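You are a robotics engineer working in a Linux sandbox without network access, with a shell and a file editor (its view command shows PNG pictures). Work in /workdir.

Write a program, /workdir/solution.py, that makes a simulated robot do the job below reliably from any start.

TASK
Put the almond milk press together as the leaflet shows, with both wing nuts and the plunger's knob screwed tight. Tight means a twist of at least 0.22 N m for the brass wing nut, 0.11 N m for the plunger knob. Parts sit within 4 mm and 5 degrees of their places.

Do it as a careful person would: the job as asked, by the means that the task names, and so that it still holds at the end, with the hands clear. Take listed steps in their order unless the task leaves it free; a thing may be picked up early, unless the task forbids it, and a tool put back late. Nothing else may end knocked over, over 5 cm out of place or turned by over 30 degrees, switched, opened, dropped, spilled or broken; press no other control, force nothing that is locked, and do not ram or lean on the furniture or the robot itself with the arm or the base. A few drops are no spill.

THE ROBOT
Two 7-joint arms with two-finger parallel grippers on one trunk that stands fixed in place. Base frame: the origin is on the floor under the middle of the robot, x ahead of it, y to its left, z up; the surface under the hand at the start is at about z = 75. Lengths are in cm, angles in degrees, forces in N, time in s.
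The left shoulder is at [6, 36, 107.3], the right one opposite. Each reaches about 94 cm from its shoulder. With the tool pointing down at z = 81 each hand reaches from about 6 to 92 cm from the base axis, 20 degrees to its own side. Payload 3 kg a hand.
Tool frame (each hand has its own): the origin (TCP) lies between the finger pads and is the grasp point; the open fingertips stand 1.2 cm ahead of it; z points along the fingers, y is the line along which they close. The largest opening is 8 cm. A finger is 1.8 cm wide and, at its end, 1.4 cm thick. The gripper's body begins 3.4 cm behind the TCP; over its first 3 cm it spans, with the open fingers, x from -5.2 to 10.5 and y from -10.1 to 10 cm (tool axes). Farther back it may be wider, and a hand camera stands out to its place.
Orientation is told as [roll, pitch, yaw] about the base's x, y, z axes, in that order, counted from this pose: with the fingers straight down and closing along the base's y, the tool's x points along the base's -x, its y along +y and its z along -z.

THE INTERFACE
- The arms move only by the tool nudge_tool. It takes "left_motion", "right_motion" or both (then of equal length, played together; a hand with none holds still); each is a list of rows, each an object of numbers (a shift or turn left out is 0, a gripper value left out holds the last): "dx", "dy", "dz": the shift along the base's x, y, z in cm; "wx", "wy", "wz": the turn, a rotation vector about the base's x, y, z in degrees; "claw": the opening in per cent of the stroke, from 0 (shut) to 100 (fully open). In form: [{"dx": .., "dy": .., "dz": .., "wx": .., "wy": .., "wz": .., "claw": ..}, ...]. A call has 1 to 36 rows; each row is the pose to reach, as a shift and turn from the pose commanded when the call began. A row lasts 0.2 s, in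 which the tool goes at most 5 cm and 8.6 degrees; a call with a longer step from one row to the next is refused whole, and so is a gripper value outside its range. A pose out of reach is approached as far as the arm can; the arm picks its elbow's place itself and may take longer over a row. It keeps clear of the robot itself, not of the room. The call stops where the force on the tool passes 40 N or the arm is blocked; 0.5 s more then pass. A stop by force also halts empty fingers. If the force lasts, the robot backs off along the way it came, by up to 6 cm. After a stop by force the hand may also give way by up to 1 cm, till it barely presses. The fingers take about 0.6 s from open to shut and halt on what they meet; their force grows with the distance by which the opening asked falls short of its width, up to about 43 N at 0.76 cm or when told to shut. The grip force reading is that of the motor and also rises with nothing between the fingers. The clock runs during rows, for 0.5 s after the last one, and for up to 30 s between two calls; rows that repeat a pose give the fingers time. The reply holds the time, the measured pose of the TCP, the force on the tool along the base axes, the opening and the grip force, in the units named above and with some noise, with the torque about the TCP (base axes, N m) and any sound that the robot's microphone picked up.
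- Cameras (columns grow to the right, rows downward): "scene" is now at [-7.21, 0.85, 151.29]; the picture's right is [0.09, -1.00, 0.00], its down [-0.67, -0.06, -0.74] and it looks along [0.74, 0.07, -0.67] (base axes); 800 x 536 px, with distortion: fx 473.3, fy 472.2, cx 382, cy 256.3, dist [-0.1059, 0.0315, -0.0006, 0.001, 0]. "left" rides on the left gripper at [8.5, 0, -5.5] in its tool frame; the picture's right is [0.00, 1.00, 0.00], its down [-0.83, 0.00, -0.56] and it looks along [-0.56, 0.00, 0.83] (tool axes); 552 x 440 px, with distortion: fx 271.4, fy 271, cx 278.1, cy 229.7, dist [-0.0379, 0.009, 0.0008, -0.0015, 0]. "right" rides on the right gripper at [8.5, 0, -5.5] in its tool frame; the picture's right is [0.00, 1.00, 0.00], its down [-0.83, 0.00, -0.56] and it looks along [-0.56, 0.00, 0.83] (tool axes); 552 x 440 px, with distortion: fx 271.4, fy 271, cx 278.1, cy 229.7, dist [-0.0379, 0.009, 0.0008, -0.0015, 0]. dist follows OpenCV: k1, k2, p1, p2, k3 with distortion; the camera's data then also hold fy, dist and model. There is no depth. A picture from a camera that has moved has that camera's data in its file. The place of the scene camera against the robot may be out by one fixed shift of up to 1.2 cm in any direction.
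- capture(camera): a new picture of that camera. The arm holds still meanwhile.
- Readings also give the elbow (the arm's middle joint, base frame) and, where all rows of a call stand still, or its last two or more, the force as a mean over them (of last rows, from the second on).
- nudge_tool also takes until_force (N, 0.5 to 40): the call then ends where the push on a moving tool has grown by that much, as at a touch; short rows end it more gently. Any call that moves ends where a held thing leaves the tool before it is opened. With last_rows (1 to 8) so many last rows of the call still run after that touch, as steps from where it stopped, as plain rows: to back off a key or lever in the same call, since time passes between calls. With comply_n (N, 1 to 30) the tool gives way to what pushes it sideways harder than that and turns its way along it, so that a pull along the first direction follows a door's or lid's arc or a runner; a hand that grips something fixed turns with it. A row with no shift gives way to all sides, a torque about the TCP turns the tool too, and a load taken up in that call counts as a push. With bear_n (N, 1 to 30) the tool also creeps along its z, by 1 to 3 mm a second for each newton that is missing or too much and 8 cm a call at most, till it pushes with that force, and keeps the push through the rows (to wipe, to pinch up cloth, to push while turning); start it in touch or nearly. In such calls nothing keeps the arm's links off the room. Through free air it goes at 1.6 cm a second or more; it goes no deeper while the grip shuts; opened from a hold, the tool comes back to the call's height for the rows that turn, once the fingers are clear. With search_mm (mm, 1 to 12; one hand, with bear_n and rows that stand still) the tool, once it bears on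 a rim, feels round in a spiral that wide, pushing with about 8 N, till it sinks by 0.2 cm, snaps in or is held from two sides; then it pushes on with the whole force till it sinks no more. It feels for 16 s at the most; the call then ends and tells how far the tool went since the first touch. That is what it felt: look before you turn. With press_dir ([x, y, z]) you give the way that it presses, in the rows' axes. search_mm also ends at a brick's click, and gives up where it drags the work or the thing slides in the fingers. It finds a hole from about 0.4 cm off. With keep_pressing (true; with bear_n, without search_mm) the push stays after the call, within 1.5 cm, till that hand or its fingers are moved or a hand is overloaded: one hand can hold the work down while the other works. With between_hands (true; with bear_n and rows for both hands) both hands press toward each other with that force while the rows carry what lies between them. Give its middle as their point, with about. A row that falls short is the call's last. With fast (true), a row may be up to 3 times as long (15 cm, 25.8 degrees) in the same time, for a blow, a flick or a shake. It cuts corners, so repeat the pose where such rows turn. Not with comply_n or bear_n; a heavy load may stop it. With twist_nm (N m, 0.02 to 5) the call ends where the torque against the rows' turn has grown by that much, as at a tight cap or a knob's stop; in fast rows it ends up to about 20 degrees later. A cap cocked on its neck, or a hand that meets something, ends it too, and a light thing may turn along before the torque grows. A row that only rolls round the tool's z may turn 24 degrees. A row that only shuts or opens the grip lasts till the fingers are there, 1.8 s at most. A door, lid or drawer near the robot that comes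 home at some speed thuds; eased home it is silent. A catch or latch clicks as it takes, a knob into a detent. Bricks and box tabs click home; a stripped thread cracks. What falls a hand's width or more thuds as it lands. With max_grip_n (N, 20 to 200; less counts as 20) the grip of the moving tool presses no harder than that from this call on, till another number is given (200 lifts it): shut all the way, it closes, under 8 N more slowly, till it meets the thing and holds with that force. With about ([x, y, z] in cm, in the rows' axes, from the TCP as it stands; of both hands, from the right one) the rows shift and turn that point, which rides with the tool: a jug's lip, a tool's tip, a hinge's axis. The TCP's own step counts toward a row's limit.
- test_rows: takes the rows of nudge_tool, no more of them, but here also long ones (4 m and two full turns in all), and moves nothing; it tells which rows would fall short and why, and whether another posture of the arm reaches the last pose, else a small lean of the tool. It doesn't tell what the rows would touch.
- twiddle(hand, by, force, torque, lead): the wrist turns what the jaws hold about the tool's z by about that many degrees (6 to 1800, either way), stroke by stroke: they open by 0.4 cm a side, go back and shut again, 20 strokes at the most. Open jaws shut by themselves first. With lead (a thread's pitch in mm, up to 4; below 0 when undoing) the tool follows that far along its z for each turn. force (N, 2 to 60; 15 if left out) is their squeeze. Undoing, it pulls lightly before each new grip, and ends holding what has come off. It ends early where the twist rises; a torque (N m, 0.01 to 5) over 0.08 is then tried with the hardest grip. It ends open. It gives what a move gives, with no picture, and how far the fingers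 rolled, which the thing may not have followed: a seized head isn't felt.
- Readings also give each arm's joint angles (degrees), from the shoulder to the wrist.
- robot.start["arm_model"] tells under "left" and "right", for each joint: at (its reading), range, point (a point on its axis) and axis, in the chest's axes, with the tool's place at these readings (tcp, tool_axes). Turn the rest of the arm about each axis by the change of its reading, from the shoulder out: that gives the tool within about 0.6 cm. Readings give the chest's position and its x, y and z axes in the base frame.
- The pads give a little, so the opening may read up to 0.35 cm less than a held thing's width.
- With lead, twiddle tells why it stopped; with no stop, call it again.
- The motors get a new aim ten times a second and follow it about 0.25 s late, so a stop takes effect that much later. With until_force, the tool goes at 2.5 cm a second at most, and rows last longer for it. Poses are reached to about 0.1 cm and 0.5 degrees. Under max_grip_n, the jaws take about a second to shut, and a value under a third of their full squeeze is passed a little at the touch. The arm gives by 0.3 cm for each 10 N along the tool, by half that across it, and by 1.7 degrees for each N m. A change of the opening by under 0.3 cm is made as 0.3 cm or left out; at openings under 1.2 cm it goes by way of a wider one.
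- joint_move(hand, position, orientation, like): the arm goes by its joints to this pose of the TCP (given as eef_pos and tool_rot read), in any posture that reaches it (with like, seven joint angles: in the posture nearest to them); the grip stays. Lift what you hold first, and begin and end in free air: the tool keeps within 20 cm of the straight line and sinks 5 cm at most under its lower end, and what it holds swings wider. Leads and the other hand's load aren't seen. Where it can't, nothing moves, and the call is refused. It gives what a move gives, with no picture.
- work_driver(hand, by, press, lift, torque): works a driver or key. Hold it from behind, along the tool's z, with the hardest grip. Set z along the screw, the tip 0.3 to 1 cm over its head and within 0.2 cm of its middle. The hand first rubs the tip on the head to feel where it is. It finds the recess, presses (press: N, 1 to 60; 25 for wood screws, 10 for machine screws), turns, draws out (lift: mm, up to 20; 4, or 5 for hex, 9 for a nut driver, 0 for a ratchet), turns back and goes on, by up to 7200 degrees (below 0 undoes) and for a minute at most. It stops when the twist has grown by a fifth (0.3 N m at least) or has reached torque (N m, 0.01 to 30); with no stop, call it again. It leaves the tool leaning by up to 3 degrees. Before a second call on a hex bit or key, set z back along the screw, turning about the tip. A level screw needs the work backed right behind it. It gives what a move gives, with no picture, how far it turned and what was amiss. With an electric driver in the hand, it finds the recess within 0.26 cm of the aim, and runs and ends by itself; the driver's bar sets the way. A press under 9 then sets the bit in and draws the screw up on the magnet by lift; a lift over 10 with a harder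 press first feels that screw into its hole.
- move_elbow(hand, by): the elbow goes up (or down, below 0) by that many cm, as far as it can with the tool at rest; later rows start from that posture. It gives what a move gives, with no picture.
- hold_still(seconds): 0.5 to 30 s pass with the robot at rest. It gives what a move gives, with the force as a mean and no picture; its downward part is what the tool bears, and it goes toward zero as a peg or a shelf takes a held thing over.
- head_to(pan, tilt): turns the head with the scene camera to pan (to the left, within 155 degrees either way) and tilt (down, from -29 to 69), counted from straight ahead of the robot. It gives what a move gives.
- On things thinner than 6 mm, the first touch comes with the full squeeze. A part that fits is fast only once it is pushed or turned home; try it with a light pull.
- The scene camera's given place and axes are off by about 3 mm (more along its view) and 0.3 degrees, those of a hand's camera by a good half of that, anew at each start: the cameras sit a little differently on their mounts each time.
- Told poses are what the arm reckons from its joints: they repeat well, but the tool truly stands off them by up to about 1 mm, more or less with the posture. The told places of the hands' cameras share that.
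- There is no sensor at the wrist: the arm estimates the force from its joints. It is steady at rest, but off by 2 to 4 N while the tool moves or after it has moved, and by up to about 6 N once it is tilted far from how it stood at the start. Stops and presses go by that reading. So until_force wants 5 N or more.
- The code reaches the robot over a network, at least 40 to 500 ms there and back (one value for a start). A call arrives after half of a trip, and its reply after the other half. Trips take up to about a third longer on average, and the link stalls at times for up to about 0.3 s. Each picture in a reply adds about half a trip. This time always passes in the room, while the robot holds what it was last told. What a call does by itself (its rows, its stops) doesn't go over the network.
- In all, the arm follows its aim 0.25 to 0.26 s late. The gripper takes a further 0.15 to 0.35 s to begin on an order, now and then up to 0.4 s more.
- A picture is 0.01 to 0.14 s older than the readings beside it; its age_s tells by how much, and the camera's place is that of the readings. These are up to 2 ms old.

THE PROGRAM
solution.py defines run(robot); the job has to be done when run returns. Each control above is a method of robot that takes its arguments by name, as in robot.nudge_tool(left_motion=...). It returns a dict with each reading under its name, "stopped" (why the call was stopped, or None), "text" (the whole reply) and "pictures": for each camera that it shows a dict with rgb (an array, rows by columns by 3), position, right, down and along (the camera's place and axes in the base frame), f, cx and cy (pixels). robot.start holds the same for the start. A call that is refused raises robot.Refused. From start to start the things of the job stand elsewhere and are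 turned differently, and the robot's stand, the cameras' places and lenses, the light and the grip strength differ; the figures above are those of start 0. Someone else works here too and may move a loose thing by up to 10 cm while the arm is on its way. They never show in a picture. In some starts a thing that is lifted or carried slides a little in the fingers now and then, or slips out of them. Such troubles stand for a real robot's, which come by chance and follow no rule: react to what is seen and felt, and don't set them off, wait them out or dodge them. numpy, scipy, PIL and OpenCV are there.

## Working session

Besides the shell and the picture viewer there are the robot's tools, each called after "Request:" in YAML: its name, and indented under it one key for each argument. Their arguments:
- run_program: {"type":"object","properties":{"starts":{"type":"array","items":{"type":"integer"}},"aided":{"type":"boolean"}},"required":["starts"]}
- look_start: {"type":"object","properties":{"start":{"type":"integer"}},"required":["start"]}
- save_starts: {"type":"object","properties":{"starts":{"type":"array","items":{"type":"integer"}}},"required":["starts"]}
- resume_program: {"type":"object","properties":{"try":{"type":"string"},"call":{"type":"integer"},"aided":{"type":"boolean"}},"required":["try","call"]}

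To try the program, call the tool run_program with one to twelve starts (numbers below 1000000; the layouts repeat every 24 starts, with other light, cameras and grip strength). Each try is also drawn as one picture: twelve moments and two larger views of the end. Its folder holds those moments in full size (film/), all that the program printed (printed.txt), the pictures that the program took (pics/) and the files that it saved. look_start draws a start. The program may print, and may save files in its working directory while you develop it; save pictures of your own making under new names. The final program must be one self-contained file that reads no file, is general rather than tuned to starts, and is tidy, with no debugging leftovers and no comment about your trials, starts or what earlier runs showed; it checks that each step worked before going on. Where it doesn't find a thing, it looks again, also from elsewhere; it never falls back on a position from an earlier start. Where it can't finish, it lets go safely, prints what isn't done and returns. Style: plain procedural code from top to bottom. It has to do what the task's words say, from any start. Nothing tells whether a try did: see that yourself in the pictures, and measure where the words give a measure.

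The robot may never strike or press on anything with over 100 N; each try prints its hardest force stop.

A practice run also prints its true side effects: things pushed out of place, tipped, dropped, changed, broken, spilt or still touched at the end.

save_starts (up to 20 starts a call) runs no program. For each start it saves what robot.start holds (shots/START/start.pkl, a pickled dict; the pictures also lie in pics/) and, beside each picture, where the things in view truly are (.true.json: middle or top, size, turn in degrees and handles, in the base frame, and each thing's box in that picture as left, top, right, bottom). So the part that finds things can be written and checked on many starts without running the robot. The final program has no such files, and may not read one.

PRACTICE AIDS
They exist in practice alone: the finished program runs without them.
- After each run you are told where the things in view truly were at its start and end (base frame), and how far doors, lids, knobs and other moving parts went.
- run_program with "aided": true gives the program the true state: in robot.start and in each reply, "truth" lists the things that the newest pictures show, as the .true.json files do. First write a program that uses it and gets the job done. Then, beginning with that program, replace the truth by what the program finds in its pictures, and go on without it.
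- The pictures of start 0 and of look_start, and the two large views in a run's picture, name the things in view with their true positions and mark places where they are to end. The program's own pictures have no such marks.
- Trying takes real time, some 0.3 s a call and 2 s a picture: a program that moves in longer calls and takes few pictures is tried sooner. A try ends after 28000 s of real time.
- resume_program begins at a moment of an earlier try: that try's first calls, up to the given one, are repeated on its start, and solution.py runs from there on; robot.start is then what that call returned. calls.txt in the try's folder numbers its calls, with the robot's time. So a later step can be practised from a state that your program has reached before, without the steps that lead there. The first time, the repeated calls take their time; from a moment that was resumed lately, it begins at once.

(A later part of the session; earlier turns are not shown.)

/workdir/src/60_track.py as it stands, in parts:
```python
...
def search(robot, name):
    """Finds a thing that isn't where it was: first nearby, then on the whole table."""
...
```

Request:
run_program:
  starts: [152,153,154,155,156,157,158,159,160,161,162,163]

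```text
start 152: the program ran to its end; ended at 894 s after 482 calls; force stops 0; side effects: none; picture: runs/046_start152/film.png
truly, at the start (base frame, cm): press base middle [75.0, 5.0, 84.0], turned -90.0 degrees; milk bowl middle [86.7, 23.2, 78.2], turned -173.0 degrees; white sieve stand middle [66.0, 27.3, 77.0], turned 0.0 degrees; sieve disc middle [63.4, -11.8, 76.8], turned 51.0 degrees; perforated cylinder middle [81.4, -14.9, 79.7], turned 11.0 degrees; plunger middle [64.8, -28.9, 84.4], turned -43.0 degrees; walnut crossbar middle [73.8, 45.5, 76.8], turned 0.0 degrees; black spacer sleeve middle [76.8, 38.0, 82.4], turned -90.0 degrees; black spacer sleeve middle [73.3, -25.0, 82.4], turned -90.0 degrees; plunger knob middle [65.7, -44.7, 76.8], turned 28.0 degrees; brass wing nut middle [83.0, 37.5, 76.8], turned -145.0 degrees; brass wing nut middle [90.6, -11.5, 75.8], turned 36.0 degrees; drying board middle [73.8, 34.5, 76.5], turned -90.0 degrees; drying board middle [73.8, -24.5, 76.5], turned -90.0 degrees
truly, at the end (base frame, cm): press base middle [79.1, 3.9, 84.0], turned -123.0 degrees; milk bowl middle [79.1, 4.0, 79.4], turned 169.0 degrees; white sieve stand middle [79.1, 4.1, 78.6], turned 14.0 degrees; perforated cylinder middle [79.1, 4.1, 82.7], turned -43.0 degrees; plunger middle [79.1, 4.0, 87.4], turned -150.0 degrees; walnut crossbar middle [79.1, 3.9, 90.8], turned -124.0 degrees; black spacer sleeve middle [83.5, 10.4, 83.6], turned 77.0 degrees; black spacer sleeve middle [74.8, -2.6, 83.6], turned -62.0 degrees; plunger knob middle [65.7, -44.7, 76.8], turned 28.0 degrees; brass wing nut middle [83.4, 10.4, 93.4], turned 11.0 degrees; brass wing nut middle [74.9, -2.6, 92.6], turned 42.0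 degrees
Stopped: the nut 2 could not be screwed tight. Not done: nut 2, knob.

start 153: the program ran to its end; ended at 1271 s after 680 calls; force stops 0; side effects: none; picture: runs/046_start153/film.png
truly, at the start (base frame, cm): press base middle [68.4, 5.3, 84.0], turned -89.0 degrees; milk bowl middle [75.6, 27.7, 78.2], turned -90.0 degrees; white sieve stand middle [55.8, 23.2, 77.0], turned 147.0 degrees; sieve disc middle [55.9, -24.0, 76.8], turned 61.0 degrees; perforated cylinder middle [76.5, -14.3, 79.7], turned -101.0 degrees; plunger middle [81.7, -29.3, 84.4], turned 18.0 degrees; walnut crossbar middle [67.5, 53.6, 75.8], turned -5.0 degrees; black spacer sleeve middle [71.8, 38.0, 82.4], turned -90.0 degrees; black spacer sleeve middle [68.5, -24.5, 82.4], turned -89.0 degrees; plunger knob middle [70.5, -40.3, 76.8], turned -97.0 degrees; brass wing nut middle [79.8, 43.6, 76.8], turned 134.0 degrees; brass wing nut middle [68.8, -35.3, 76.8], turned 151.0 degrees; drying board middle [68.8, 34.5, 76.5], turned -90.0 degrees; drying board middle [69.0, -24.0, 76.5], turned -89.0 degrees
truly, at the end (base frame, cm): press base middle [68.4, 5.2, 84.0], turned -89.0 degrees; milk bowl middle [68.5, 5.3, 79.4], turned -86.0 degrees; white sieve stand middle [68.5, 5.3, 78.6], turned 132.0 degrees; sieve disc middle [68.5, 5.4, 79.6], turned 122.0 degrees; perforated cylinder middle [68.5, 5.2, 82.7], turned -34.0 degrees; plunger middle [68.6, 5.2, 87.4], turned 143.0 degrees; walnut crossbar middle [68.5, 5.2, 90.8], turned -89.0 degrees; black spacer sleeve middle [68.3, 13.1, 83.6], turned 104.0 degrees; black spacer sleeve middle [68.6, -2.6, 83.6], turned 38.0 degrees; plunger knob middle [68.6, 5.2, 96.4], turned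 133.0 degrees; brass wing nut middle [68.3, 13.0, 92.6], turned -143.0 degrees; brass wing nut middle [68.6, -2.6, 92.6], turned 174.0 degrees
The press is put together.

start 154: the program ran to its end; ended at 1219 s after 689 calls; force stops 2, the hardest at 40 N; side effects: none; picture: runs/046_start154/film.png
truly, at the start (base frame, cm): press base middle [75.6, 4.4, 84.0], turned -91.0 degrees; milk bowl middle [80.6, 27.7, 78.2], turned -90.0 degrees; white sieve stand middle [67.4, 22.9, 77.0], turned -26.0 degrees; sieve disc middle [60.2, 1.6, 75.8], turned -47.0 degrees; perforated cylinder middle [58.0, -14.3, 79.3], turned 39.0 degrees; plunger middle [83.5, -37.8, 84.4], turned -170.0 degrees; walnut crossbar middle [69.0, 52.4, 76.3], turned 16.0 degrees; black spacer sleeve middle [76.8, 38.0, 82.4], turned -90.0 degrees; black spacer sleeve middle [74.7, -25.4, 82.4], turned -84.0 degrees; plunger knob middle [64.7, -30.6, 77.8], turned -131.0 degrees; brass wing nut middle [58.3, 36.6, 75.8], turned -4.0 degrees; brass wing nut middle [72.3, -14.2, 76.8], turned -116.0 degrees; drying board middle [75.1, -24.8, 76.5], turned -84.0 degrees; drying board middle [73.8, 34.5, 76.5], turned -90.0 degrees
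truly, at the end (base frame, cm): press base middle [75.7, 4.2, 84.0], turned -93.0 degrees; milk bowl middle [75.8, 4.3, 79.4], turned -120.0 degrees; white sieve stand middle [75.8, 4.2, 78.6], turned 39.0 degrees; perforated cylinder middle [75.8, 4.2, 82.7], turned 154.0 degrees; plunger middle [75.8, 4.1, 87.4], turned -12.0 degrees; walnut crossbar middle [75.7, 4.1, 90.8], turned -93.0 degrees; black spacer sleeve middle [76.0, 12.0, 83.6], turned 162.0 degrees; black spacer sleeve middle [75.4, -3.5, 83.6], turned -144.0 degrees; plunger knob middle [75.8, 4.1, 96.4], turned 110.0 degrees; brass wing nut middle [76.1, 12.0, 92.6], turned -25.0 degrees; brass wing nut middle [75.3, -3.5, 92.6], turned 152.0 degrees
The press is put together.

start 155: the program ran to its end; ended at 1082 s after 609 calls; force stops 0; side effects: none; picture: runs/046_start155/film.png
truly, at the start (base frame, cm): press base middle [69.3, -15.6, 84.0], turned -85.0 degrees; milk bowl middle [75.6, 7.7, 78.2], turned -90.0 degrees; white sieve stand middle [59.1, 4.6, 77.0], turned 179.0 degrees; sieve disc middle [78.6, -61.3, 76.4], turned 102.0 degrees; perforated cylinder middle [66.5, -37.8, 79.7], turned 119.0 degrees; plunger middle [86.9, -47.5, 83.9], turned 86.0 degrees; walnut crossbar middle [68.8, 25.5, 76.8], turned 0.0 degrees; black spacer sleeve middle [71.8, 18.0, 82.4], turned -90.0 degrees; black spacer sleeve middle [68.1, -45.9, 82.4], turned -87.0 degrees; plunger knob middle [55.6, -27.5, 76.8], turned 161.0 degrees; brass wing nut middle [63.9, 32.4, 75.8], turned 82.0 degrees; brass wing nut middle [59.3, -54.0, 76.8], turned 164.0 degrees; drying board middle [68.8, 14.5, 76.5], turned -90.0 degrees; lid middle [98.5, 12.5, 84.9],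 turned -75.0 degrees; drying board middle [68.5, -45.4, 76.5], turned -87.0 degrees; carob jar middle [98.5, 12.5, 80.1], turned -75.0 degrees
truly, at the end (base frame, cm): press base middle [69.4, -15.7, 84.0], turned -85.0 degrees; milk bowl middle [69.4, -15.6, 79.4], turned -137.0 degrees; white sieve stand middle [69.5, -15.6, 78.6], turned -119.0 degrees; perforated cylinder middle [69.5, -15.6, 82.7], turned 122.0 degrees; plunger middle [69.6, -15.7, 87.4], turned -116.0 degrees; walnut crossbar middle [69.5, -15.7, 90.8], turned 95.0 degrees; black spacer sleeve middle [68.7, -7.9, 83.6], turned 19.0 degrees; black spacer sleeve middle [70.1, -23.5, 83.6], turned -40.0 degrees; plunger knob middle [69.6, -15.7, 96.4], turned 135.0 degrees; brass wing nut middle [68.7, -7.9, 92.6], turned 8.0 degrees; brass wing nut middle [70.1, -23.4, 92.6], turned 161.0 degrees; drying board middle [68.5, -45.4, 76.5], turned -87.0 degrees
The press is put together.

start 156: the program ran to its end; ended at 1196 s after 655 calls; force stops 0; side effects: none; picture: runs/046_start156/film.png
truly, at the start (base frame, cm): press base middle [70.4, -5.0, 84.0], turned -92.0 degrees; milk bowl middle [80.5, 28.8, 78.2], turned 94.0 degrees; white sieve stand middle [56.0, 14.6, 77.0], turned -85.0 degrees; sieve disc middle [56.3, -20.6, 76.8], turned -118.0 degrees; perforated cylinder middle [78.3, -30.0, 79.7], turned 72.0 degrees; plunger middle [75.5, -52.9, 83.8], turned 87.0 degrees; walnut crossbar middle [66.6, 44.0, 75.8], turned -18.0 degrees; black spacer sleeve middle [71.8, 28.0, 82.4], turned -90.0 degrees; black spacer sleeve middle [68.0, -34.7, 82.4], turned -95.0 degrees; plunger knob middle [66.2, -53.5, 76.8], turned -21.0 degrees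; brass wing nut middle [51.9, 4.2, 75.8], turned 94.0 degrees; brass wing nut middle [52.8, -39.9, 76.0], turned 80.0 degrees; drying board middle [68.5, -34.3, 76.5], turned -95.0 degrees; drying board middle [68.8, 24.5, 76.5], turned -90.0 degrees
truly, at the end (base frame, cm): press base middle [70.3, -5.0, 84.0], turned -92.0 degrees; milk bowl middle [70.2, -5.0, 79.4], turned -9.0 degrees; white sieve stand middle [70.3, -5.0, 78.6], turned -66.0 degrees; perforated cylinder middle [70.3, -5.0, 82.7], turned 155.0 degrees; plunger middle [70.3, -5.0, 87.4], turned -110.0 degrees; walnut crossbar middle [70.2, -5.0, 90.8], turned -92.0 degrees; black spacer sleeve middle [70.7, 2.8, 83.6], turned 121.0 degrees; black spacer sleeve middle [69.9, -12.8, 83.6], turned -149.0 degrees; plunger knob middle [70.3, -5.0, 96.4], turned -98.0 degrees; brass wing nut middle [70.6, 2.8, 92.6], turned -42.0 degrees; brass wing nut middle [70.0, -12.8, 92.6], turned 169.0 degrees
The press is put together.

start 157: the program ran to its end; ended at 1234 s after 652 calls; force stops 0; side effects: none; picture: runs/046_start157/film.png
truly, at the start (base frame, cm): press base middle [70.5, -5.5, 84.0], turned -92.0 degrees; milk bowl middle [80.9, 17.3, 78.2], turned -172.0 degrees; white sieve stand middle [57.6, 13.8, 77.0], turned -72.0 degrees; sieve disc middle [66.0, -23.0, 76.8], turned -61.0 degrees; perforated cylinder middle [83.6, -37.9, 79.7], turned -143.0 degrees; plunger middle [72.7, -46.0, 84.4], turned 86.0 degrees; walnut crossbar middle [74.6, 42.2, 75.8], turned 0.0 degrees; black spacer sleeve middle [71.8, 28.0, 82.4], turned -90.0 degrees; black spacer sleeve middle [69.2, -35.0, 82.4], turned -89.0 degrees; plunger knob middle [81.6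, -25.4, 77.8], turned -7.0 degrees; brass wing nut middle [53.3, 32.4, 75.9], turned 158.0 degrees; brass wing nut middle [58.3, -49.3, 75.9], turned -159.0 degrees; drying board middle [69.7, -34.5, 76.5], turned -89.0 degrees; drying board middle [68.8, 24.5, 76.5], turned -90.0 degrees; lid middle [98.5, 22.5, 84.9], turned -75.0 degrees
truly, at the end (base frame, cm): press base middle [70.5, -5.3, 84.0], turned -94.0 degrees; milk bowl middle [70.5, -5.4, 79.4], turned 158.0 degrees; white sieve stand middle [70.5, -5.3, 78.6], turned -148.0 degrees; perforated cylinder middle [70.5, -5.2, 82.7], turned -121.0 degrees; plunger middle [70.5, -5.2, 87.4], turned 174.0 degrees; walnut crossbar middle [70.4, -5.3, 90.8], turned -94.0 degrees; black spacer sleeve middle [71.1, 2.5, 83.6], turned -135.0 degrees; black spacer sleeve middle [69.9, -13.1, 83.6], turned -121.0 degrees; plunger knob middle [70.5, -5.2, 96.4], turned 67.0 degrees; brass wing nut middle [71.1, 2.5, 92.6], turned -53.0 degrees; brass wing nut middle [69.9, -13.1, 92.6], turned 157.0 degrees
The press is put together.

start 158: the program ran to its end; ended at 154 s after 80 calls; force stops 0; side effects: press stand on the floor; picture: runs/046_start158/film.png
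truly, at the start (base frame, cm): press base middle [65.5, -5.6, 84.0], turned -99.0 degrees; milk bowl middle [76.0, 15.1, 78.2], turned -4.0 degrees; white sieve stand middle [60.2, 12.7, 77.0], turned -14.0 degrees; sieve disc middle [50.5, -25.7, 76.8], turned 174.0 degrees; perforated cylinder middle [67.0, -23.2, 79.7], turned 81.0 degrees; plunger middle [82.2, -38.7, 83.9], turned -57.0 degrees; walnut crossbar middle [69.6, 43.1, 76.3], turned -19.0 degrees; black spacer sleeve middle [66.8, 28.0, 82.4], turned -90.0 degrees; black spacer sleeve middle [63.5, -36.5, 82.4], turned -81.0 degrees; plunger knob middle [53.3, -44.7, 77.8], turned 124.0 degrees; brass wing nut middle [48.5, -1.6, 75.8], turned 73.0 degrees; brass wing nut middle [68.4, -50.8, 75.8], turned -8.0 degrees; drying board middle [63.8, 24.5, 76.5], turned -90.0 degrees; drying board middle [63.9, -35.9, 76.5], turned -81.0 degrees; lid middle [93.5, 22.5, 84.9], turned -75.0 degrees
truly, at the end (base frame, cm): press base middle [65.5, -5.6, 84.0], turned -99.0 degrees; milk bowl middle [65.5, -5.6, 79.4], turned -11.0 degrees; white sieve stand middle [27.1, -0.5, 3.5], turned 126.0 degrees; sieve disc middle [50.5, -25.7, 76.8], turned 174.0 degrees; perforated cylinder middle [67.0, -23.2, 79.7], turned 81.0 degrees; plunger middle [82.2, -38.7, 83.9], turned -57.0 degrees; walnut crossbar middle [69.6, 43.1, 76.3], turned -19.0 degrees; black spacer sleeve middle [66.8, 28.0, 82.4], turned -90.0 degrees; black spacer sleeve middle [63.5, -36.5, 82.4], turned -81.0 degrees; plunger knob middle [53.3, -44.7, 77.8], turned 124.0 degrees; brass wing nut middle [48.3, -1.9, 75.8], turned 73.0 degrees; brass wing nut middle [68.4, -50.8, 75.8], turned -8.0 degrees; drying board middle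 [63.9, -35.9, 76.5], turned -81.0 degrees
Stopped: the stand is lost. Not done: stand, disc, cylinder, plunger, sleeve 1, sleeve 2, crossbar, nut 1, nut 2, knob.

start 159: the program ran to its end; ended at 941 s after 574 calls; force stops 0; side effects: none; picture: runs/046_start159/film.png
truly, at the start (base frame, cm): press base middle [70.0, 0.0, 84.0], turned -90.0 degrees; milk bowl middle [76.5, 18.0, 78.2], turned -96.0 degrees; white sieve stand middle [62.5, 18.2, 77.0], turned 82.0 degrees; sieve disc middle [56.5, -14.2, 76.6], turned -78.0 degrees; perforated cylinder middle [56.5, -48.4, 78.7], turned 18.0 degrees; plunger middle [74.7, -40.1, 84.4], turned 92.0 degrees; walnut crossbar middle [75.2, 47.4, 76.3], turned -166.0 degrees; black spacer sleeve middle [71.0, 32.7, 82.4], turned -92.0 degrees; black spacer sleeve middle [68.3, -30.0, 82.4], turned -90.0 degrees; plunger knob middle [75.1, -22.6, 77.8], turned 97.0 degrees; brass wing nut middle [51.7, 35.8, 75.8], turned -114.0 degrees; brass wing nut middle [61.5, -34.8, 76.8], turned 32.0 degrees; drying board middle [68.8, -29.5, 76.5], turned -90.0 degrees; drying board middle [67.8, 29.3, 76.5], turned -92.0 degrees
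truly, at the end (base frame, cm): press base middle [70.0, 0.0, 84.0], turned -90.0 degrees; milk bowl middle [70.0, 0.0, 79.4], turned -102.0 degrees; white sieve stand middle [70.0, 0.0, 78.6], turned 56.0 degrees; perforated cylinder middle [70.1, 0.0, 82.7], turned -12.0 degrees; plunger middle [70.1, 0.0, 87.4], turned -120.0 degrees; walnut crossbar middle [70.0, 0.0, 90.8], turned 89.0 degrees; black spacer sleeve middle [70.0, 7.8, 83.6], turned -138.0 degrees; black spacer sleeve middle [69.9, -7.8, 83.6], turned 12.0 degrees; plunger knob middle [70.1, 0.0, 96.4], turned -62.0 degrees; brass wing nut middle [70.0, 7.8, 92.6], turned -41.0 degrees; brass wing nut middle [69.9, -7.8, 92.6], turned 176.0 degrees
The press is put together.

start 160: the program ran to its end; ended at 1235 s after 639 calls; force stops 0; side effects: none; picture: runs/046_start160/film.png
truly, at the start (base frame, cm): press base middle [75.3, -14.2, 84.0], turned -87.0 degrees; milk bowl middle [86.8, 5.8, 78.2], turned 82.0 degrees; white sieve stand middle [59.7, 3.7, 77.0], turned 19.0 degrees; sieve disc middle [64.0, -34.4, 76.8], turned -8.0 degrees; perforated cylinder middle [87.6, -32.3, 79.4], turned -90.0 degrees; plunger middle [71.1, -54.8, 84.4], turned -100.0 degrees; walnut crossbar middle [65.7, 30.8, 75.8], turned -1.0 degrees; black spacer sleeve middle [76.8, 18.0, 82.4], turned -90.0 degrees; black spacer sleeve middle [73.5, -46.3, 82.4], turned -84.0 degrees; plunger knob middle [57.2, -45.3, 76.8], turned -163.0 degrees; brass wing nut middle [60.0, -4.6, 75.8], turned -6.0 degrees; brass wing nut middle [82.5, -56.8, 76.8], turned 106.0 degrees; drying board middle [73.8, 14.5, 76.5], turned -90.0 degrees; drying board middle [73.9, -45.7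, 76.5], turned -84.0 degrees
truly, at the end (base frame, cm): press base middle [75.3, -14.2, 84.0], turned -87.0 degrees; milk bowl middle [75.3, -14.1, 79.4], turned 101.0 degrees; white sieve stand middle [75.3, -14.2, 78.6], turned 135.0 degrees; perforated cylinder middle [75.4, -14.2, 82.7], turned -10.0 degrees; plunger middle [75.4, -14.2, 87.4], turned 29.0 degrees; walnut crossbar middle [75.3, -14.2, 90.8], turned -86.0 degrees; black spacer sleeve middle [74.8, -6.4, 83.6], turned -25.0 degrees; black spacer sleeve middle [75.8, -22.0, 83.6], turned 66.0 degrees; plunger knob middle [75.4, -14.2, 96.4], turned 83.0 degrees; brass wing nut middle [74.8, -6.4, 92.6], turned 6.0 degrees; brass wing nut middle [75.8, -22.0, 92.6], turned 161.0 degrees
The press is put together.

start 161: the program ran to its end; ended at 1139 s after 621 calls; force stops 0; side effects: none; picture: runs/046_start161/film.png
truly, at the start (base frame, cm): press base middle [65.6, -4.4, 84.0], turned -98.0 degrees; milk bowl middle [69.8, 17.6, 78.2], turned -92.0 degrees; white sieve stand middle [49.4, 6.2, 76.0], turned -38.0 degrees; sieve disc middle [58.7, -43.6, 76.8], turned -174.0 degrees; perforated cylinder middle [77.3, -25.4, 79.7], turned -43.0 degrees; plunger middle [73.0, -53.7, 83.8], turned 124.0 degrees; walnut crossbar middle [63.6, 35.6, 76.8], turned -2.0 degrees; black spacer sleeve middle [66.3, 28.0, 82.4], turned -92.0 degrees; black spacer sleeve middle [64.8, -36.2, 82.4], turned -89.0 degrees; plunger knob middle [48.7, -15.2, 76.8], turned 4.0 degrees; brass wing nut middle [72.1, 27.6, 76.8], turned 42.0 degrees; brass wing nut middle [66.9, -31.6, 76.8], turned 111.0 degrees; drying board middle [63.2, 24.6, 76.5], turned -92.0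 degrees; lid middle [93.5, 22.5, 84.9], turned -75.0 degrees; drying board middle [65.3, -35.7, 76.5], turned -89.0 degrees; carob jar middle [93.5, 22.5, 80.1], turned -75.0 degrees
truly, at the end (base frame, cm): press base middle [65.7, -4.3, 84.0], turned -99.0 degrees; milk bowl middle [65.7, -4.4, 79.4], turned -129.0 degrees; white sieve stand middle [65.6, -4.3, 78.6], turned -58.0 degrees; sieve disc middle [65.7, -4.3, 79.6], turned -129.0 degrees; perforated cylinder middle [65.6, -4.3, 82.7], turned 29.0 degrees; plunger middle [65.6, -4.2, 87.4], turned -112.0 degrees; walnut crossbar middle [65.6, -4.3, 90.8], turned -99.0 degrees; black spacer sleeve middle [66.9, 3.4, 83.6], turned -56.0 degrees; black spacer sleeve middle [64.4, -12.1, 83.6], turned 49.0 degrees; plunger knob middle [65.6, -4.2, 96.4], turned 110.0 degrees; brass wing nut middle [66.9, 3.4, 92.6], turned -68.0 degrees; brass wing nut middle [64.4, -12.0, 92.6], turned 173.0 degrees; drying board middle [65.3, -35.7, 76.5], turned -89.0 degrees
The press is put together.

start 162: the program ran to its end; ended at 1146 s after 646 calls; force stops 0; side effects: none; picture: runs/046_start162/film.png
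truly, at the start (base frame, cm): press base middle [78.7, 1.6, 84.0], turned -90.0 degrees; milk bowl middle [85.6, 22.7, 78.2], turned -90.0 degrees; white sieve stand middle [67.7, 18.1, 77.0], turned 1.0 degrees; sieve disc middle [76.0, -15.9, 76.8], turned -89.0 degrees; perforated cylinder middle [88.4, -19.0, 79.7], turned 78.0 degrees; plunger middle [88.0, -42.4, 84.4], turned 179.0 degrees; walnut crossbar middle [78.8, 40.5, 76.8], turned 0.0 degrees; black spacer sleeve middle [81.8, 33.0, 82.4], turned -90.0 degrees; black spacer sleeve middle [79.3, -30.5, 82.4], turned -94.0 degrees; plunger knob middle [61.6, -27.3, 77.0], turned 75.0 degrees; brass wing nut middle [77.4, 46.2, 75.8], turned -94.0 degrees; brass wing nut middle [64.1, -8.6, 75.8], turned 49.0 degrees; drying board middle [79.8, -30.0, 76.5], turned -94.0 degrees; drying board middle [78.8, 29.5, 76.5], turned -90.0 degrees
truly, at the end (base frame, cm): press base middle [73.7, 1.1, 84.0], turned -99.0 degrees; milk bowl middle [73.8, 1.0, 79.4], turned -102.0 degrees; white sieve stand middle [73.8, 1.1, 78.6], turned 33.0 degrees; perforated cylinder middle [73.8, 1.0, 82.7], turned 109.0 degrees; plunger middle [73.9, 1.0, 87.4], turned -29.0 degrees; walnut crossbar middle [73.8, 1.1, 90.8], turned -100.0 degrees; black spacer sleeve middle [75.0, 8.8, 83.6], turned 153.0 degrees; black spacer sleeve middle [72.5, -6.7, 83.6], turned -29.0 degrees; plunger knob middle [73.9, 1.0, 96.4], turned 132.0 degrees; brass wing nut middle [75.0, 8.8, 92.6], turned -43.0 degrees; brass wing nut middle [72.5, -6.6, 92.6], turned 145.0 degrees
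The press is put together.

start 163: the program ran to its end; ended at 1204 s after 644 calls; force stops 0; side effects: none; picture: runs/046_start163/film.png
truly, at the start (base frame, cm): press base middle [65.0, -10.0, 84.0], turned -90.0 degrees; milk bowl middle [76.3, 15.3, 78.2], turned -167.0 degrees; white sieve stand middle [61.6, 6.4, 77.0], turned 88.0 degrees; sieve disc middle [49.8, -6.5, 75.8], turned -20.0 degrees; perforated cylinder middle [51.1, -22.2, 79.2], turned -93.0 degrees; plunger middle [72.4, -43.5, 84.4], turned -179.0 degrees; walnut crossbar middle [58.8, 38.8, 75.8], turned -14.0 degrees; black spacer sleeve middle [66.8, 23.0, 82.4], turned -90.0 degrees; black spacer sleeve middle [63.8, -40.4, 82.4], turned -89.0 degrees; plunger knob middle [80.1, -41.6, 76.8], turned -166.0 degrees; brass wing nut middle [53.2, 4.1, 75.8], turned 79.0 degrees; brass wing nut middle [67.5, -36.7, 76.8], turned -170.0 degrees; drying board middle [63.8, 19.5, 76.5], turned -90.0 degrees; drying board middle [64.3, -39.9, 76.5], turned -89.0 degrees; lid middle [93.5, 17.5, 84.9], turned -75.0 degrees; carob jar middle [93.5, 17.5, 80.1], turned -75.0 degrees
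truly, at the end (base frame, cm): press base middle [65.1, -10.0, 84.0], turned -91.0 degrees; milk bowl middle [65.2, -10.1, 79.4], turned 123.0 degrees; white sieve stand middle [65.3, -10.1, 78.6], turned 126.0 degrees; perforated cylinder middle [65.2, -10.1, 82.7], turned -152.0 degrees; plunger middle [65.2, -10.0, 87.4], turned -68.0 degrees; walnut crossbar middle [65.1, -10.2, 90.8], turned -91.0 degrees; black spacer sleeve middle [65.2, -2.3, 83.6], turned -38.0 degrees; black spacer sleeve middle [65.0, -17.8, 83.6], turned -75.0 degrees; plunger knob middle [65.2, -10.0, 96.4], turned -121.0 degrees; brass wing nut middle [65.2, -2.2, 92.6], turned 2.0 degrees; brass wing nut middle [65.0, -17.8, 92.6], turned 169.0 degrees; drying board middle [64.3, -39.9, 76.5], turned -89.0 degrees
The press is put together.
```

```bash
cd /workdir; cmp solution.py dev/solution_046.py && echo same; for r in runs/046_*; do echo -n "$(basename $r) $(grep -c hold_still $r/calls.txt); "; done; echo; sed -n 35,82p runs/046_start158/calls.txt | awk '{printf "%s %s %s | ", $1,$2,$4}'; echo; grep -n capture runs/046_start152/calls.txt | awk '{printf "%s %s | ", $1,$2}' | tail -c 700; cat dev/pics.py
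```

```text
same
046_start152 0; 046_start153 3; 046_start154 0; 046_start155 0; 046_start156 3; 046_start157 0; 046_start158 1; 046_start159 0; 046_start160 3; 046_start161 1; 046_start162 0; 046_start163 0; 
35 74.8 nudge_tool | 36 76.0 nudge_tool | 37 76.0 capture | 38 84.1 nudge_tool | 39 85.0 nudge_tool | 40 85.8 nudge_tool | 41 91.4 nudge_tool | 42 92.8 nudge_tool | 43 92.8 capture | 44 95.5 nudge_tool | 45 95.6 capture | 46 97.1 nudge_tool | 47 97.8 nudge_tool | 48 98.6 nudge_tool | 49 101.8 nudge_tool | 50 103.1 nudge_tool | 51 104.7 nudge_tool | 52 104.8 capture | 53 108.5 nudge_tool | 54 110.6 hold_still | 55 114.5 nudge_tool | 56 115.3 nudge_tool | 57 115.3 capture | 58 117.5 nudge_tool | 59 118.3 nudge_tool | 60 118.3 capture | 61 124.2 nudge_tool | 62 125.0 nudge_tool | 63 129.4 nudge_tool | 64 130.2 nudge_tool | 65 133.1 nudge_tool | 66 133.2 capture | 67 133.3 capture | 68 135.6 nudge_tool | 69 135.7 capture | 70 135.7 capture | 71 138.5 nudge_tool | 72 138.5 capture | 73 138.6 capture | 74 141.1 nudge_tool | 75 141.1 capture | 76 141.2 capture | 77 150.2 nudge_tool | 78 151.0 nudge_tool | 79 153.0 nudge_tool | 80 153.8 nudge_tool | 
214 381.2 | 216:216 384.2 | 223:223 398.0 | 234:234 425.7 | 237:237 429.0 | 243:243 441.1 | 244:244 441.3 | 246:246 444.0 | 247:247 444.2 | 249:249 447.4 | 250:250 447.6 | 252:252 450.3 | 253:253 450.6 | 257:257 465.3 | 259:259 468.1 | 263:263 479.2 | 266:266 482.7 | 272:272 494.6 | 273:273 494.8 | 275:275 497.4 | 276:276 497.7 | 278:278 500.1 | 279:279 500.3 | 281:281 502.9 | 282:282 503.1 | 286:286 528.7 | 288:288 531.7 | 295:295 547.1 | 303:303 567.9 | 310:310 579.7 | 312:312 584.3 | 315:315 588.4 | 322:322 596.9 | 328:328 611.5 | 444:444 794.0 | 448:448 815.5 | 450:450 818.4 | 457:457 830.6 | 460:460 837.8 | 463:463 847.7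 | 470:470 862.6 | 474:474 878.4 | 477:477 882.4 | 480:480 886.2 | import sys,glob,cv2,json,numpy as np
run,a,b=sys.argv[1],int(sys.argv[2]),int(sys.argv[3]); cols=int(sys.argv[4]) if len(sys.argv)>4 else 4
d='/workdir/runs/'+run
caps=[int(l.split()[0]) for l in open(d+'/calls.txt') if 'capture' in l]
fs=sorted((f for f in glob.glob(d+'/pics/*.png') if not f.split('/')[-1].startswith('000_')),key=lambda f:int(f.split('/')[-1].split('_')[0])); fs=fs[len(fs)-len(caps):]
ims=[]; only=[int(x) for x in sys.argv[5:]]
for c,f in zip(caps,fs):
    if (c in only) if only else (a<=c<=b):
        im=np.ascontiguousarray(cv2.imread(f)[::-1,::-1]); j=json.load(open(f[:-3]+'json'))
        print(c,f.split('/')[-1],np.round(j['position'],1),np.round(j['along'],2))
        cv2.putText(im,'%d %s'%(c,f.split('_')[-1][0]),(3,16),0,.6,(0,0,255),2); ims.append(im)
while len(ims)%cols: ims.append(np.zeros_like(ims[0]))
im=np.vstack([np.hstack(ims[i:i+cols]) for i in range(0,len(ims),cols)])
if im.shape[1]>1800: im=cv2.resize(im,None,fx=1800/im.shape[1],fy=1800/im.shape[1],interpolation=cv2.INTER_AREA)
cv2.imwrite('/workdir/pics/a.png',im)
```

View /workdir/runs/046_start152/film.png

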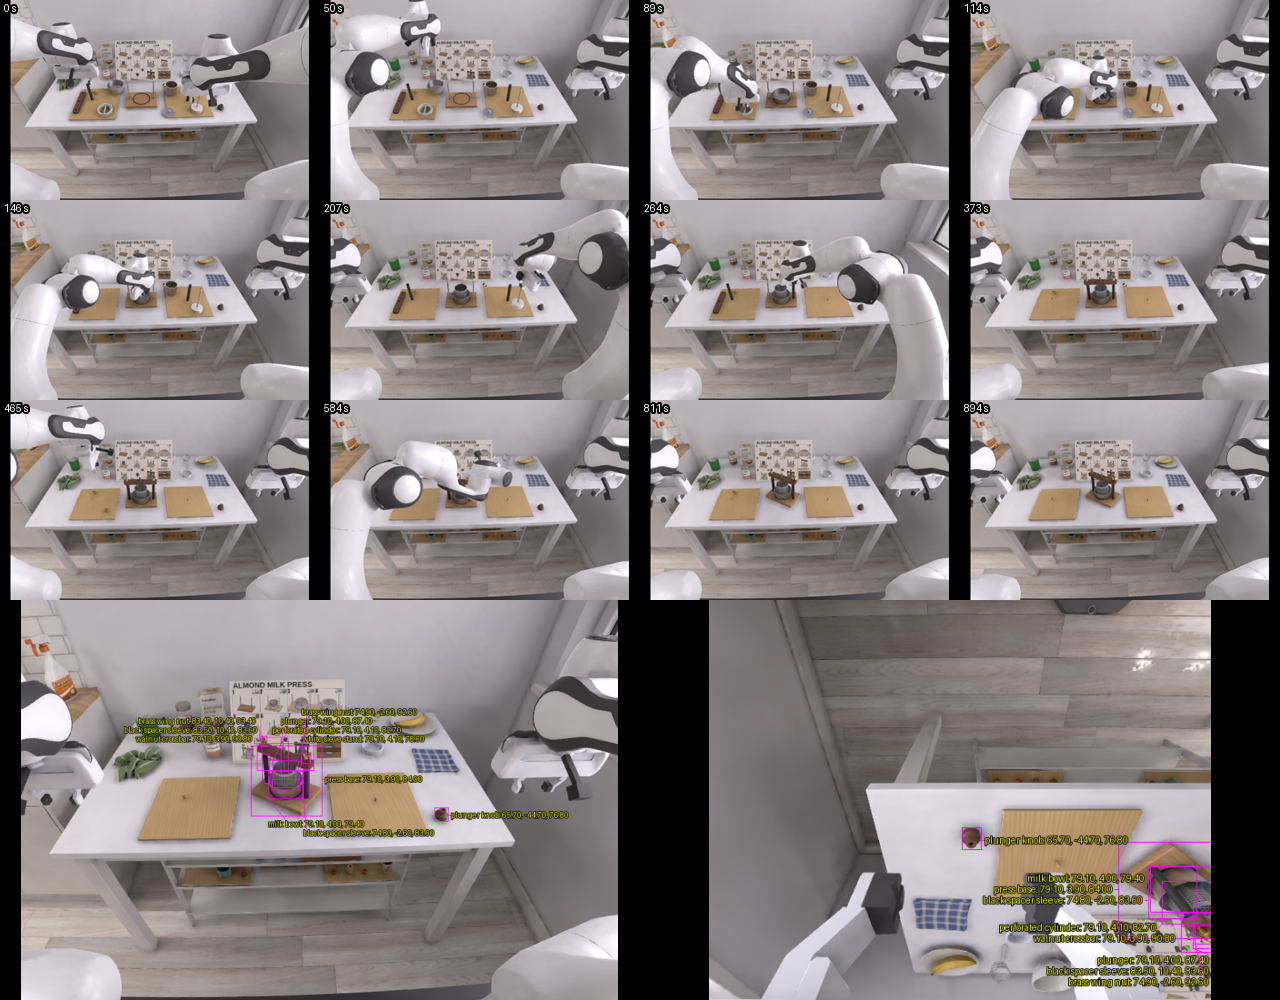

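```bash
cd /workdir/dev; cat > t18.py <<'E'
import glob,re,numpy as np
rows=[]
for d in sorted(glob.glob('/workdir/runs/03[45]_*')+glob.glob('/workdir/runs/04[24]_*')):
    yaw=None; cur=None; part=None
    for l in open(d+'/trace.txt'):
        m=re.search(r'===== (.*)',l)
        if m: part=m.group(1); cur=None
        m=re.search(r'locate_press True.* yaw (-?[\d.]+)',l)
        if m:
            y=float(m.group(1))
            if cur and cur.get('done') and 'dy' not in cur: cur['dy']=(cur['yaw']-y+90)%180-90; rows.append(cur); cur=None
            yaw=y
        if not part or not part.startswith('nut'): continue
        m=re.match(r'\s*(\d+)\s+[\d.]+\s+roll (-\d+) (STOP)? ?Mz (-?[\d.]+) g ([\d.]+) w ([\d.]+)',l)
        if m:
            a,mz,g,w=-int(m.group(2)),float(m.group(4)),float(m.group(5)),float(m.group(6))
            if cur is None: cur=dict(run=d.split('/')[-1],part=part,yaw=yaw,seq=[],idle=[])
            if not cur['seq'] and g<=5 and not m.group(3): cur['idle'].append(mz)
            else: cur['seq'].append((int(m.group(1)),a,mz,g,w,bool(m.group(3))))
        if 'pull_nut_tight -> True' in l and cur: cur['done']=True
print(len(rows))
for r in sorted(rows,key=lambda r:-r['dy']):
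    s=r['seq']; i=[k for k,x in enumerate(s) if x[3]>5]
    s=s[i[0]:] if i else s
    r['tot']=sum(x[1] for x in s[1:]); r['s']=s
for r in sorted(rows,key=lambda r:-r['dy'])[:14]+sorted(rows,key=lambda r:-r['dy'])[30::6]:
    idle=np.mean(r['idle'][-4:]) if r['idle'] else 0
    print(r['run'][:3]+r['run'][9:],'dy%.0f'%r['dy'],'tot',r['tot'],' '.join('%s%d/%d%s'%('' if x[1]==2 else '(%d)'%x[1],round(100*(x[2]-idle)),x[3],'c' if x[4]<1.8 else '') for x in r['s'])[:170])
print(np.percentile([r['dy'] for r in rows],[50,75,90,95]),np.percentile([r['tot'] for r in rows],[10,50,75,90,95]))
E
python3 t18.py; sed -n 400,450p ../runs/046_start152/calls.txt | awk '{printf "%s:%.1f%s ", $1,$2-p,($4=="nudge_tool"?"":$4); p=$2}'
```

```text
81
03554 dy54 tot 92 (14)44/15 -3/0 -18/0 -11/0 7/4 -3/0 15/0 56/23c 1/0 -4/1 28/18c 0/0 -1/0 -9/0 1/1 -7/0 -6/0 -25/0 -18/0 (14)-4/6 -6/0 1/0 0/0 5/0 6/0 12/0 14/0 7/0 (14)18/23c 9/0 9/0 -10
044146 dy30 tot 60 (14)22/19c -12/0 -3/0 0/0 16/2 9/0 2/0 7/0 16/2 -9/0 (14)-5/6 17/8 38/10 6/0 2/0 0/0 4/0 9/0 27/18c -4/0 -1/0 1/1 9/1 43/15 60/14
042115 dy14 tot 20 (14)52/15 21/0 19/0 12/0 6/0 74/26 0/0 4/0 6/0 9/0 76/25
042118 dy2 tot 16 10/18c -10/0 -8/0 -7/0 40/21c 4/0 -3/0 34/14 55/14
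03553 dy1 tot 12 (14)17/7 0/0 -11/0 33/8 40/8 52/8 45/8
044146 dy1 tot 6 (14)26/9 46/9 50/10 38/11
03447 dy1 tot 6 (14)45/14 50/18 83/19 78/18
03438 dy1 tot 16 (14)11/7 -6/0 -12/0 -5/0 -7/0 23/13 31/12 45/12 63/13
03444 dy1 tot 12 (9)7/7 -2/0 18/9 -14/0 29/9 53/9 45/9
03551 dy1 tot 10 (14)24/6 6/0 -2/0 38/13 52/14 45/13
042114 dy1 tot 95 (14)-7/20c -1/0 -8/0 -1/0 3/0 1/0 -2/0 -3/0 11/1 -6/0 (9)1/0 (14)-2/19c -17/0 -15/0 -15/0 0/0 -6/0 0/0 14/0 4/0 -1/0 (14)30/8 35/8 49/9 -9/0 1/0 -1/0 9/1 -10/0 6/0 15/0 5
044144 dy1 tot 12 (14)1/11 36/10 36/11 32/11 46/12 46/11 40/11
044150 dy1 tot 16 (9)19/5 -10/0 -8/0 9/6 -24/0 5/7 41/8 36/8 45/9
03567 dy1 tot 10 (9)16/6 38/7 38/7 50/8 54/9 55/9
03567 dy0 tot 4 36/11 39/11 50/11
03439 dy0 tot 18 (14)16/5 -3/0 -2/0 22/7 -5/0 22/8 5/0 27/9 56/9 63/10
044149 dy0 tot 12 (14)10/8 -10/0 10/11 32/10 34/11 32/11 52/11
042117 dy0 tot 4 (14)15/13 40/11 58/11
03557 dy0 tot 6 (14)17/11 41/10 55/11 54/11
03541 dy-0 tot 6 (14)22/8 28/8 46/8 43/9
044142 dy-0 tot 6 (14)38/14 43/13 49/14 55/13
03439 dy-0 tot 6 (14)32/10 65/10 53/10 62/10
03549 dy-1 tot 1499 (205)6/15c 8/0 12/0 8/0 10/0 8/0 6/0 6/0 12/1 (205)10/0 (205)2/1 (205)0/0 (205)1/0 (205)12/0 (205)6/3c (205)6/1 (10)6/0 (9)10/0 (9)4/0 (14)30/10 54/10 52/10 50/11
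[0.2 0.5 0.9 1.1] [  6.  12.  18.  68. 279.]
400:738.7 401:1.0 402:1.1 403:4.4 404:1.1 405:1.0 406:1.1 407:1.0 408:1.8 409:1.0 410:1.7 411:1.5 412:1.0 413:1.1 414:1.0 415:1.1 416:1.5 417:1.2 418:1.0 419:1.1 420:1.5 421:1.2 422:1.0 423:1.1 424:1.0 425:1.1 426:1.8 427:1.0 428:1.1 429:1.1 430:1.1 431:1.6 432:1.0 433:1.0 434:1.1 435:1.0 436:2.0 437:1.1 438:1.1 439:1.9 440:1.5 441:1.5 442:0.8 443:0.8 444:0.2capture 445:16.9 446:0.8 447:3.7 448:0.1capture 449:2.7 450:0.2capture 
```

```bash
cd /workdir; python3 dev/pics.py 046_start158 43 60 3 45 52 57
```

```text
45 054_right.png [68.4 10.7 87.1] [-0.55  0.13 -0.82]
52 063_right.png [68.4 10.6 87.1] [-0.54  0.14 -0.83]
57 069_right.png [ 49.4  -9.  113.5] [ 0.56 -0.   -0.83]
```

View /workdir/pics/a.png

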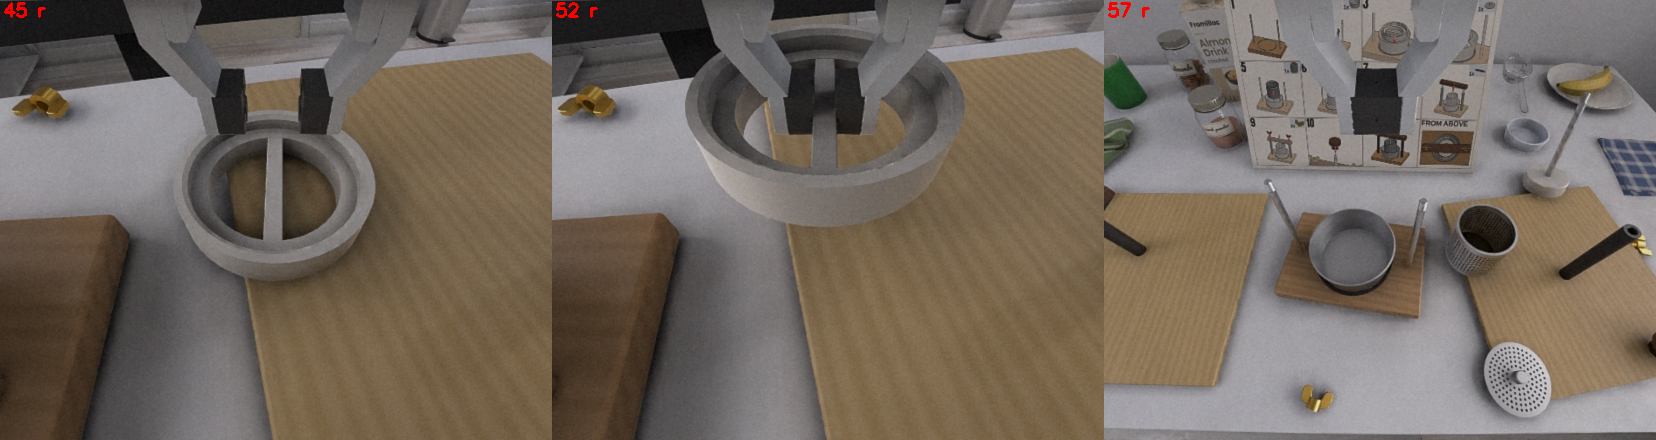

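```bash
cd /workdir; grep -h -B1 "notice_changes \[.*'press'" runs/0[2-4]*/trace.txt | grep "find press" | wc -l; grep "notice_changes \[" runs/0[2-4]*/trace.txt | sed 's/.*runs\///; s/\/trace.txt:/ /; s/  */ /g' | awk '{print $1,$2,$5,$6,$7}' | tr '\n' ';' | cut -c1-2500
```

```text
12
022_start0 27 ['cylinder']  ;022_start0 67 ['cylinder']  ;022_start18 55 ['cylinder']  ;022_start18 81 ['cylinder']  ;022_start3 308 ['nut 2'] ;023_start0 94 ['nut 1'] ;023_start1 590 ['knob']  ;023_start1 592 ['knob']  ;023_start18 389 ['nut 2', 'knob'];023_start18 391 ['knob']  ;023_start18 463 ['knob']  ;023_start8 352 ['nut 2'] ;023_start8 566 ['knob']  ;023_start9 290 ['press']  ;028_start10 237 ['nut 1'] ;028_start12 53 ['nut 2'] ;028_start12 408 ['press']  ;028_start13 319 ['nut 2'] ;028_start17 453 ['press']  ;029_start24 66 ['nut 1'] ;029_start24 420 ['press']  ;029_start25 16 ['stand']  ;029_start25 29 ['nut 2'] ;029_start25 40 ['nut 2'] ;029_start25 155 ['nut 2'] ;029_start25 162 ['nut 2'] ;029_start25 216 ['nut 2'] ;029_start30 373 ['nut 2'] ;032_start42 588 ['nut 2'] ;032_start45 414 ['press']  ;034_start32 261 ['nut 1'] ;034_start36 179 ['crossbar']  ;034_start37 416 ['nut 2'] ;034_start37 435 ['knob']  ;034_start42 292 ['nut 1'] ;034_start42 462 ['nut 2'] ;034_start47 65 ['plunger']  ;034_start47 533 ['knob']  ;035_start41 41 ['sleeve 1'] ;035_start48 51 ['press']  ;035_start48 389 ['nut 2'] ;035_start49 16 ['stand']  ;035_start49 29 ['nut 2'] ;035_start49 43 ['stand', 'nut 2'];035_start49 175 ['crossbar']  ;035_start49 239 ['crossbar']  ;035_start49 458 ['nut 2'] ;035_start49 497 ['press']  ;035_start51 98 ['cylinder']  ;035_start54 401 ['press']  ;035_start55 233 ['nut 1'] ;035_start57 101 ['cylinder']  ;036_start49 229 ['nut 1'] ;036_start53 492 ['press']  ;036_start60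 369 ['nut 2'] ;036_start61 436 ['nut 2'] ;042_start108 363 ['nut 1'] ;042_start112 431 ['nut 2'] ;042_start114 471 ['nut 2'] ;042_start115 370 ['press']  ;042_start120 84 ['press']  ;042_start120 98 ['nut 1'] ;044_start134 322 ['nut 1'] ;044_start145 506 ['nut 2'] ;044_start146 485 ['press']  ;
```

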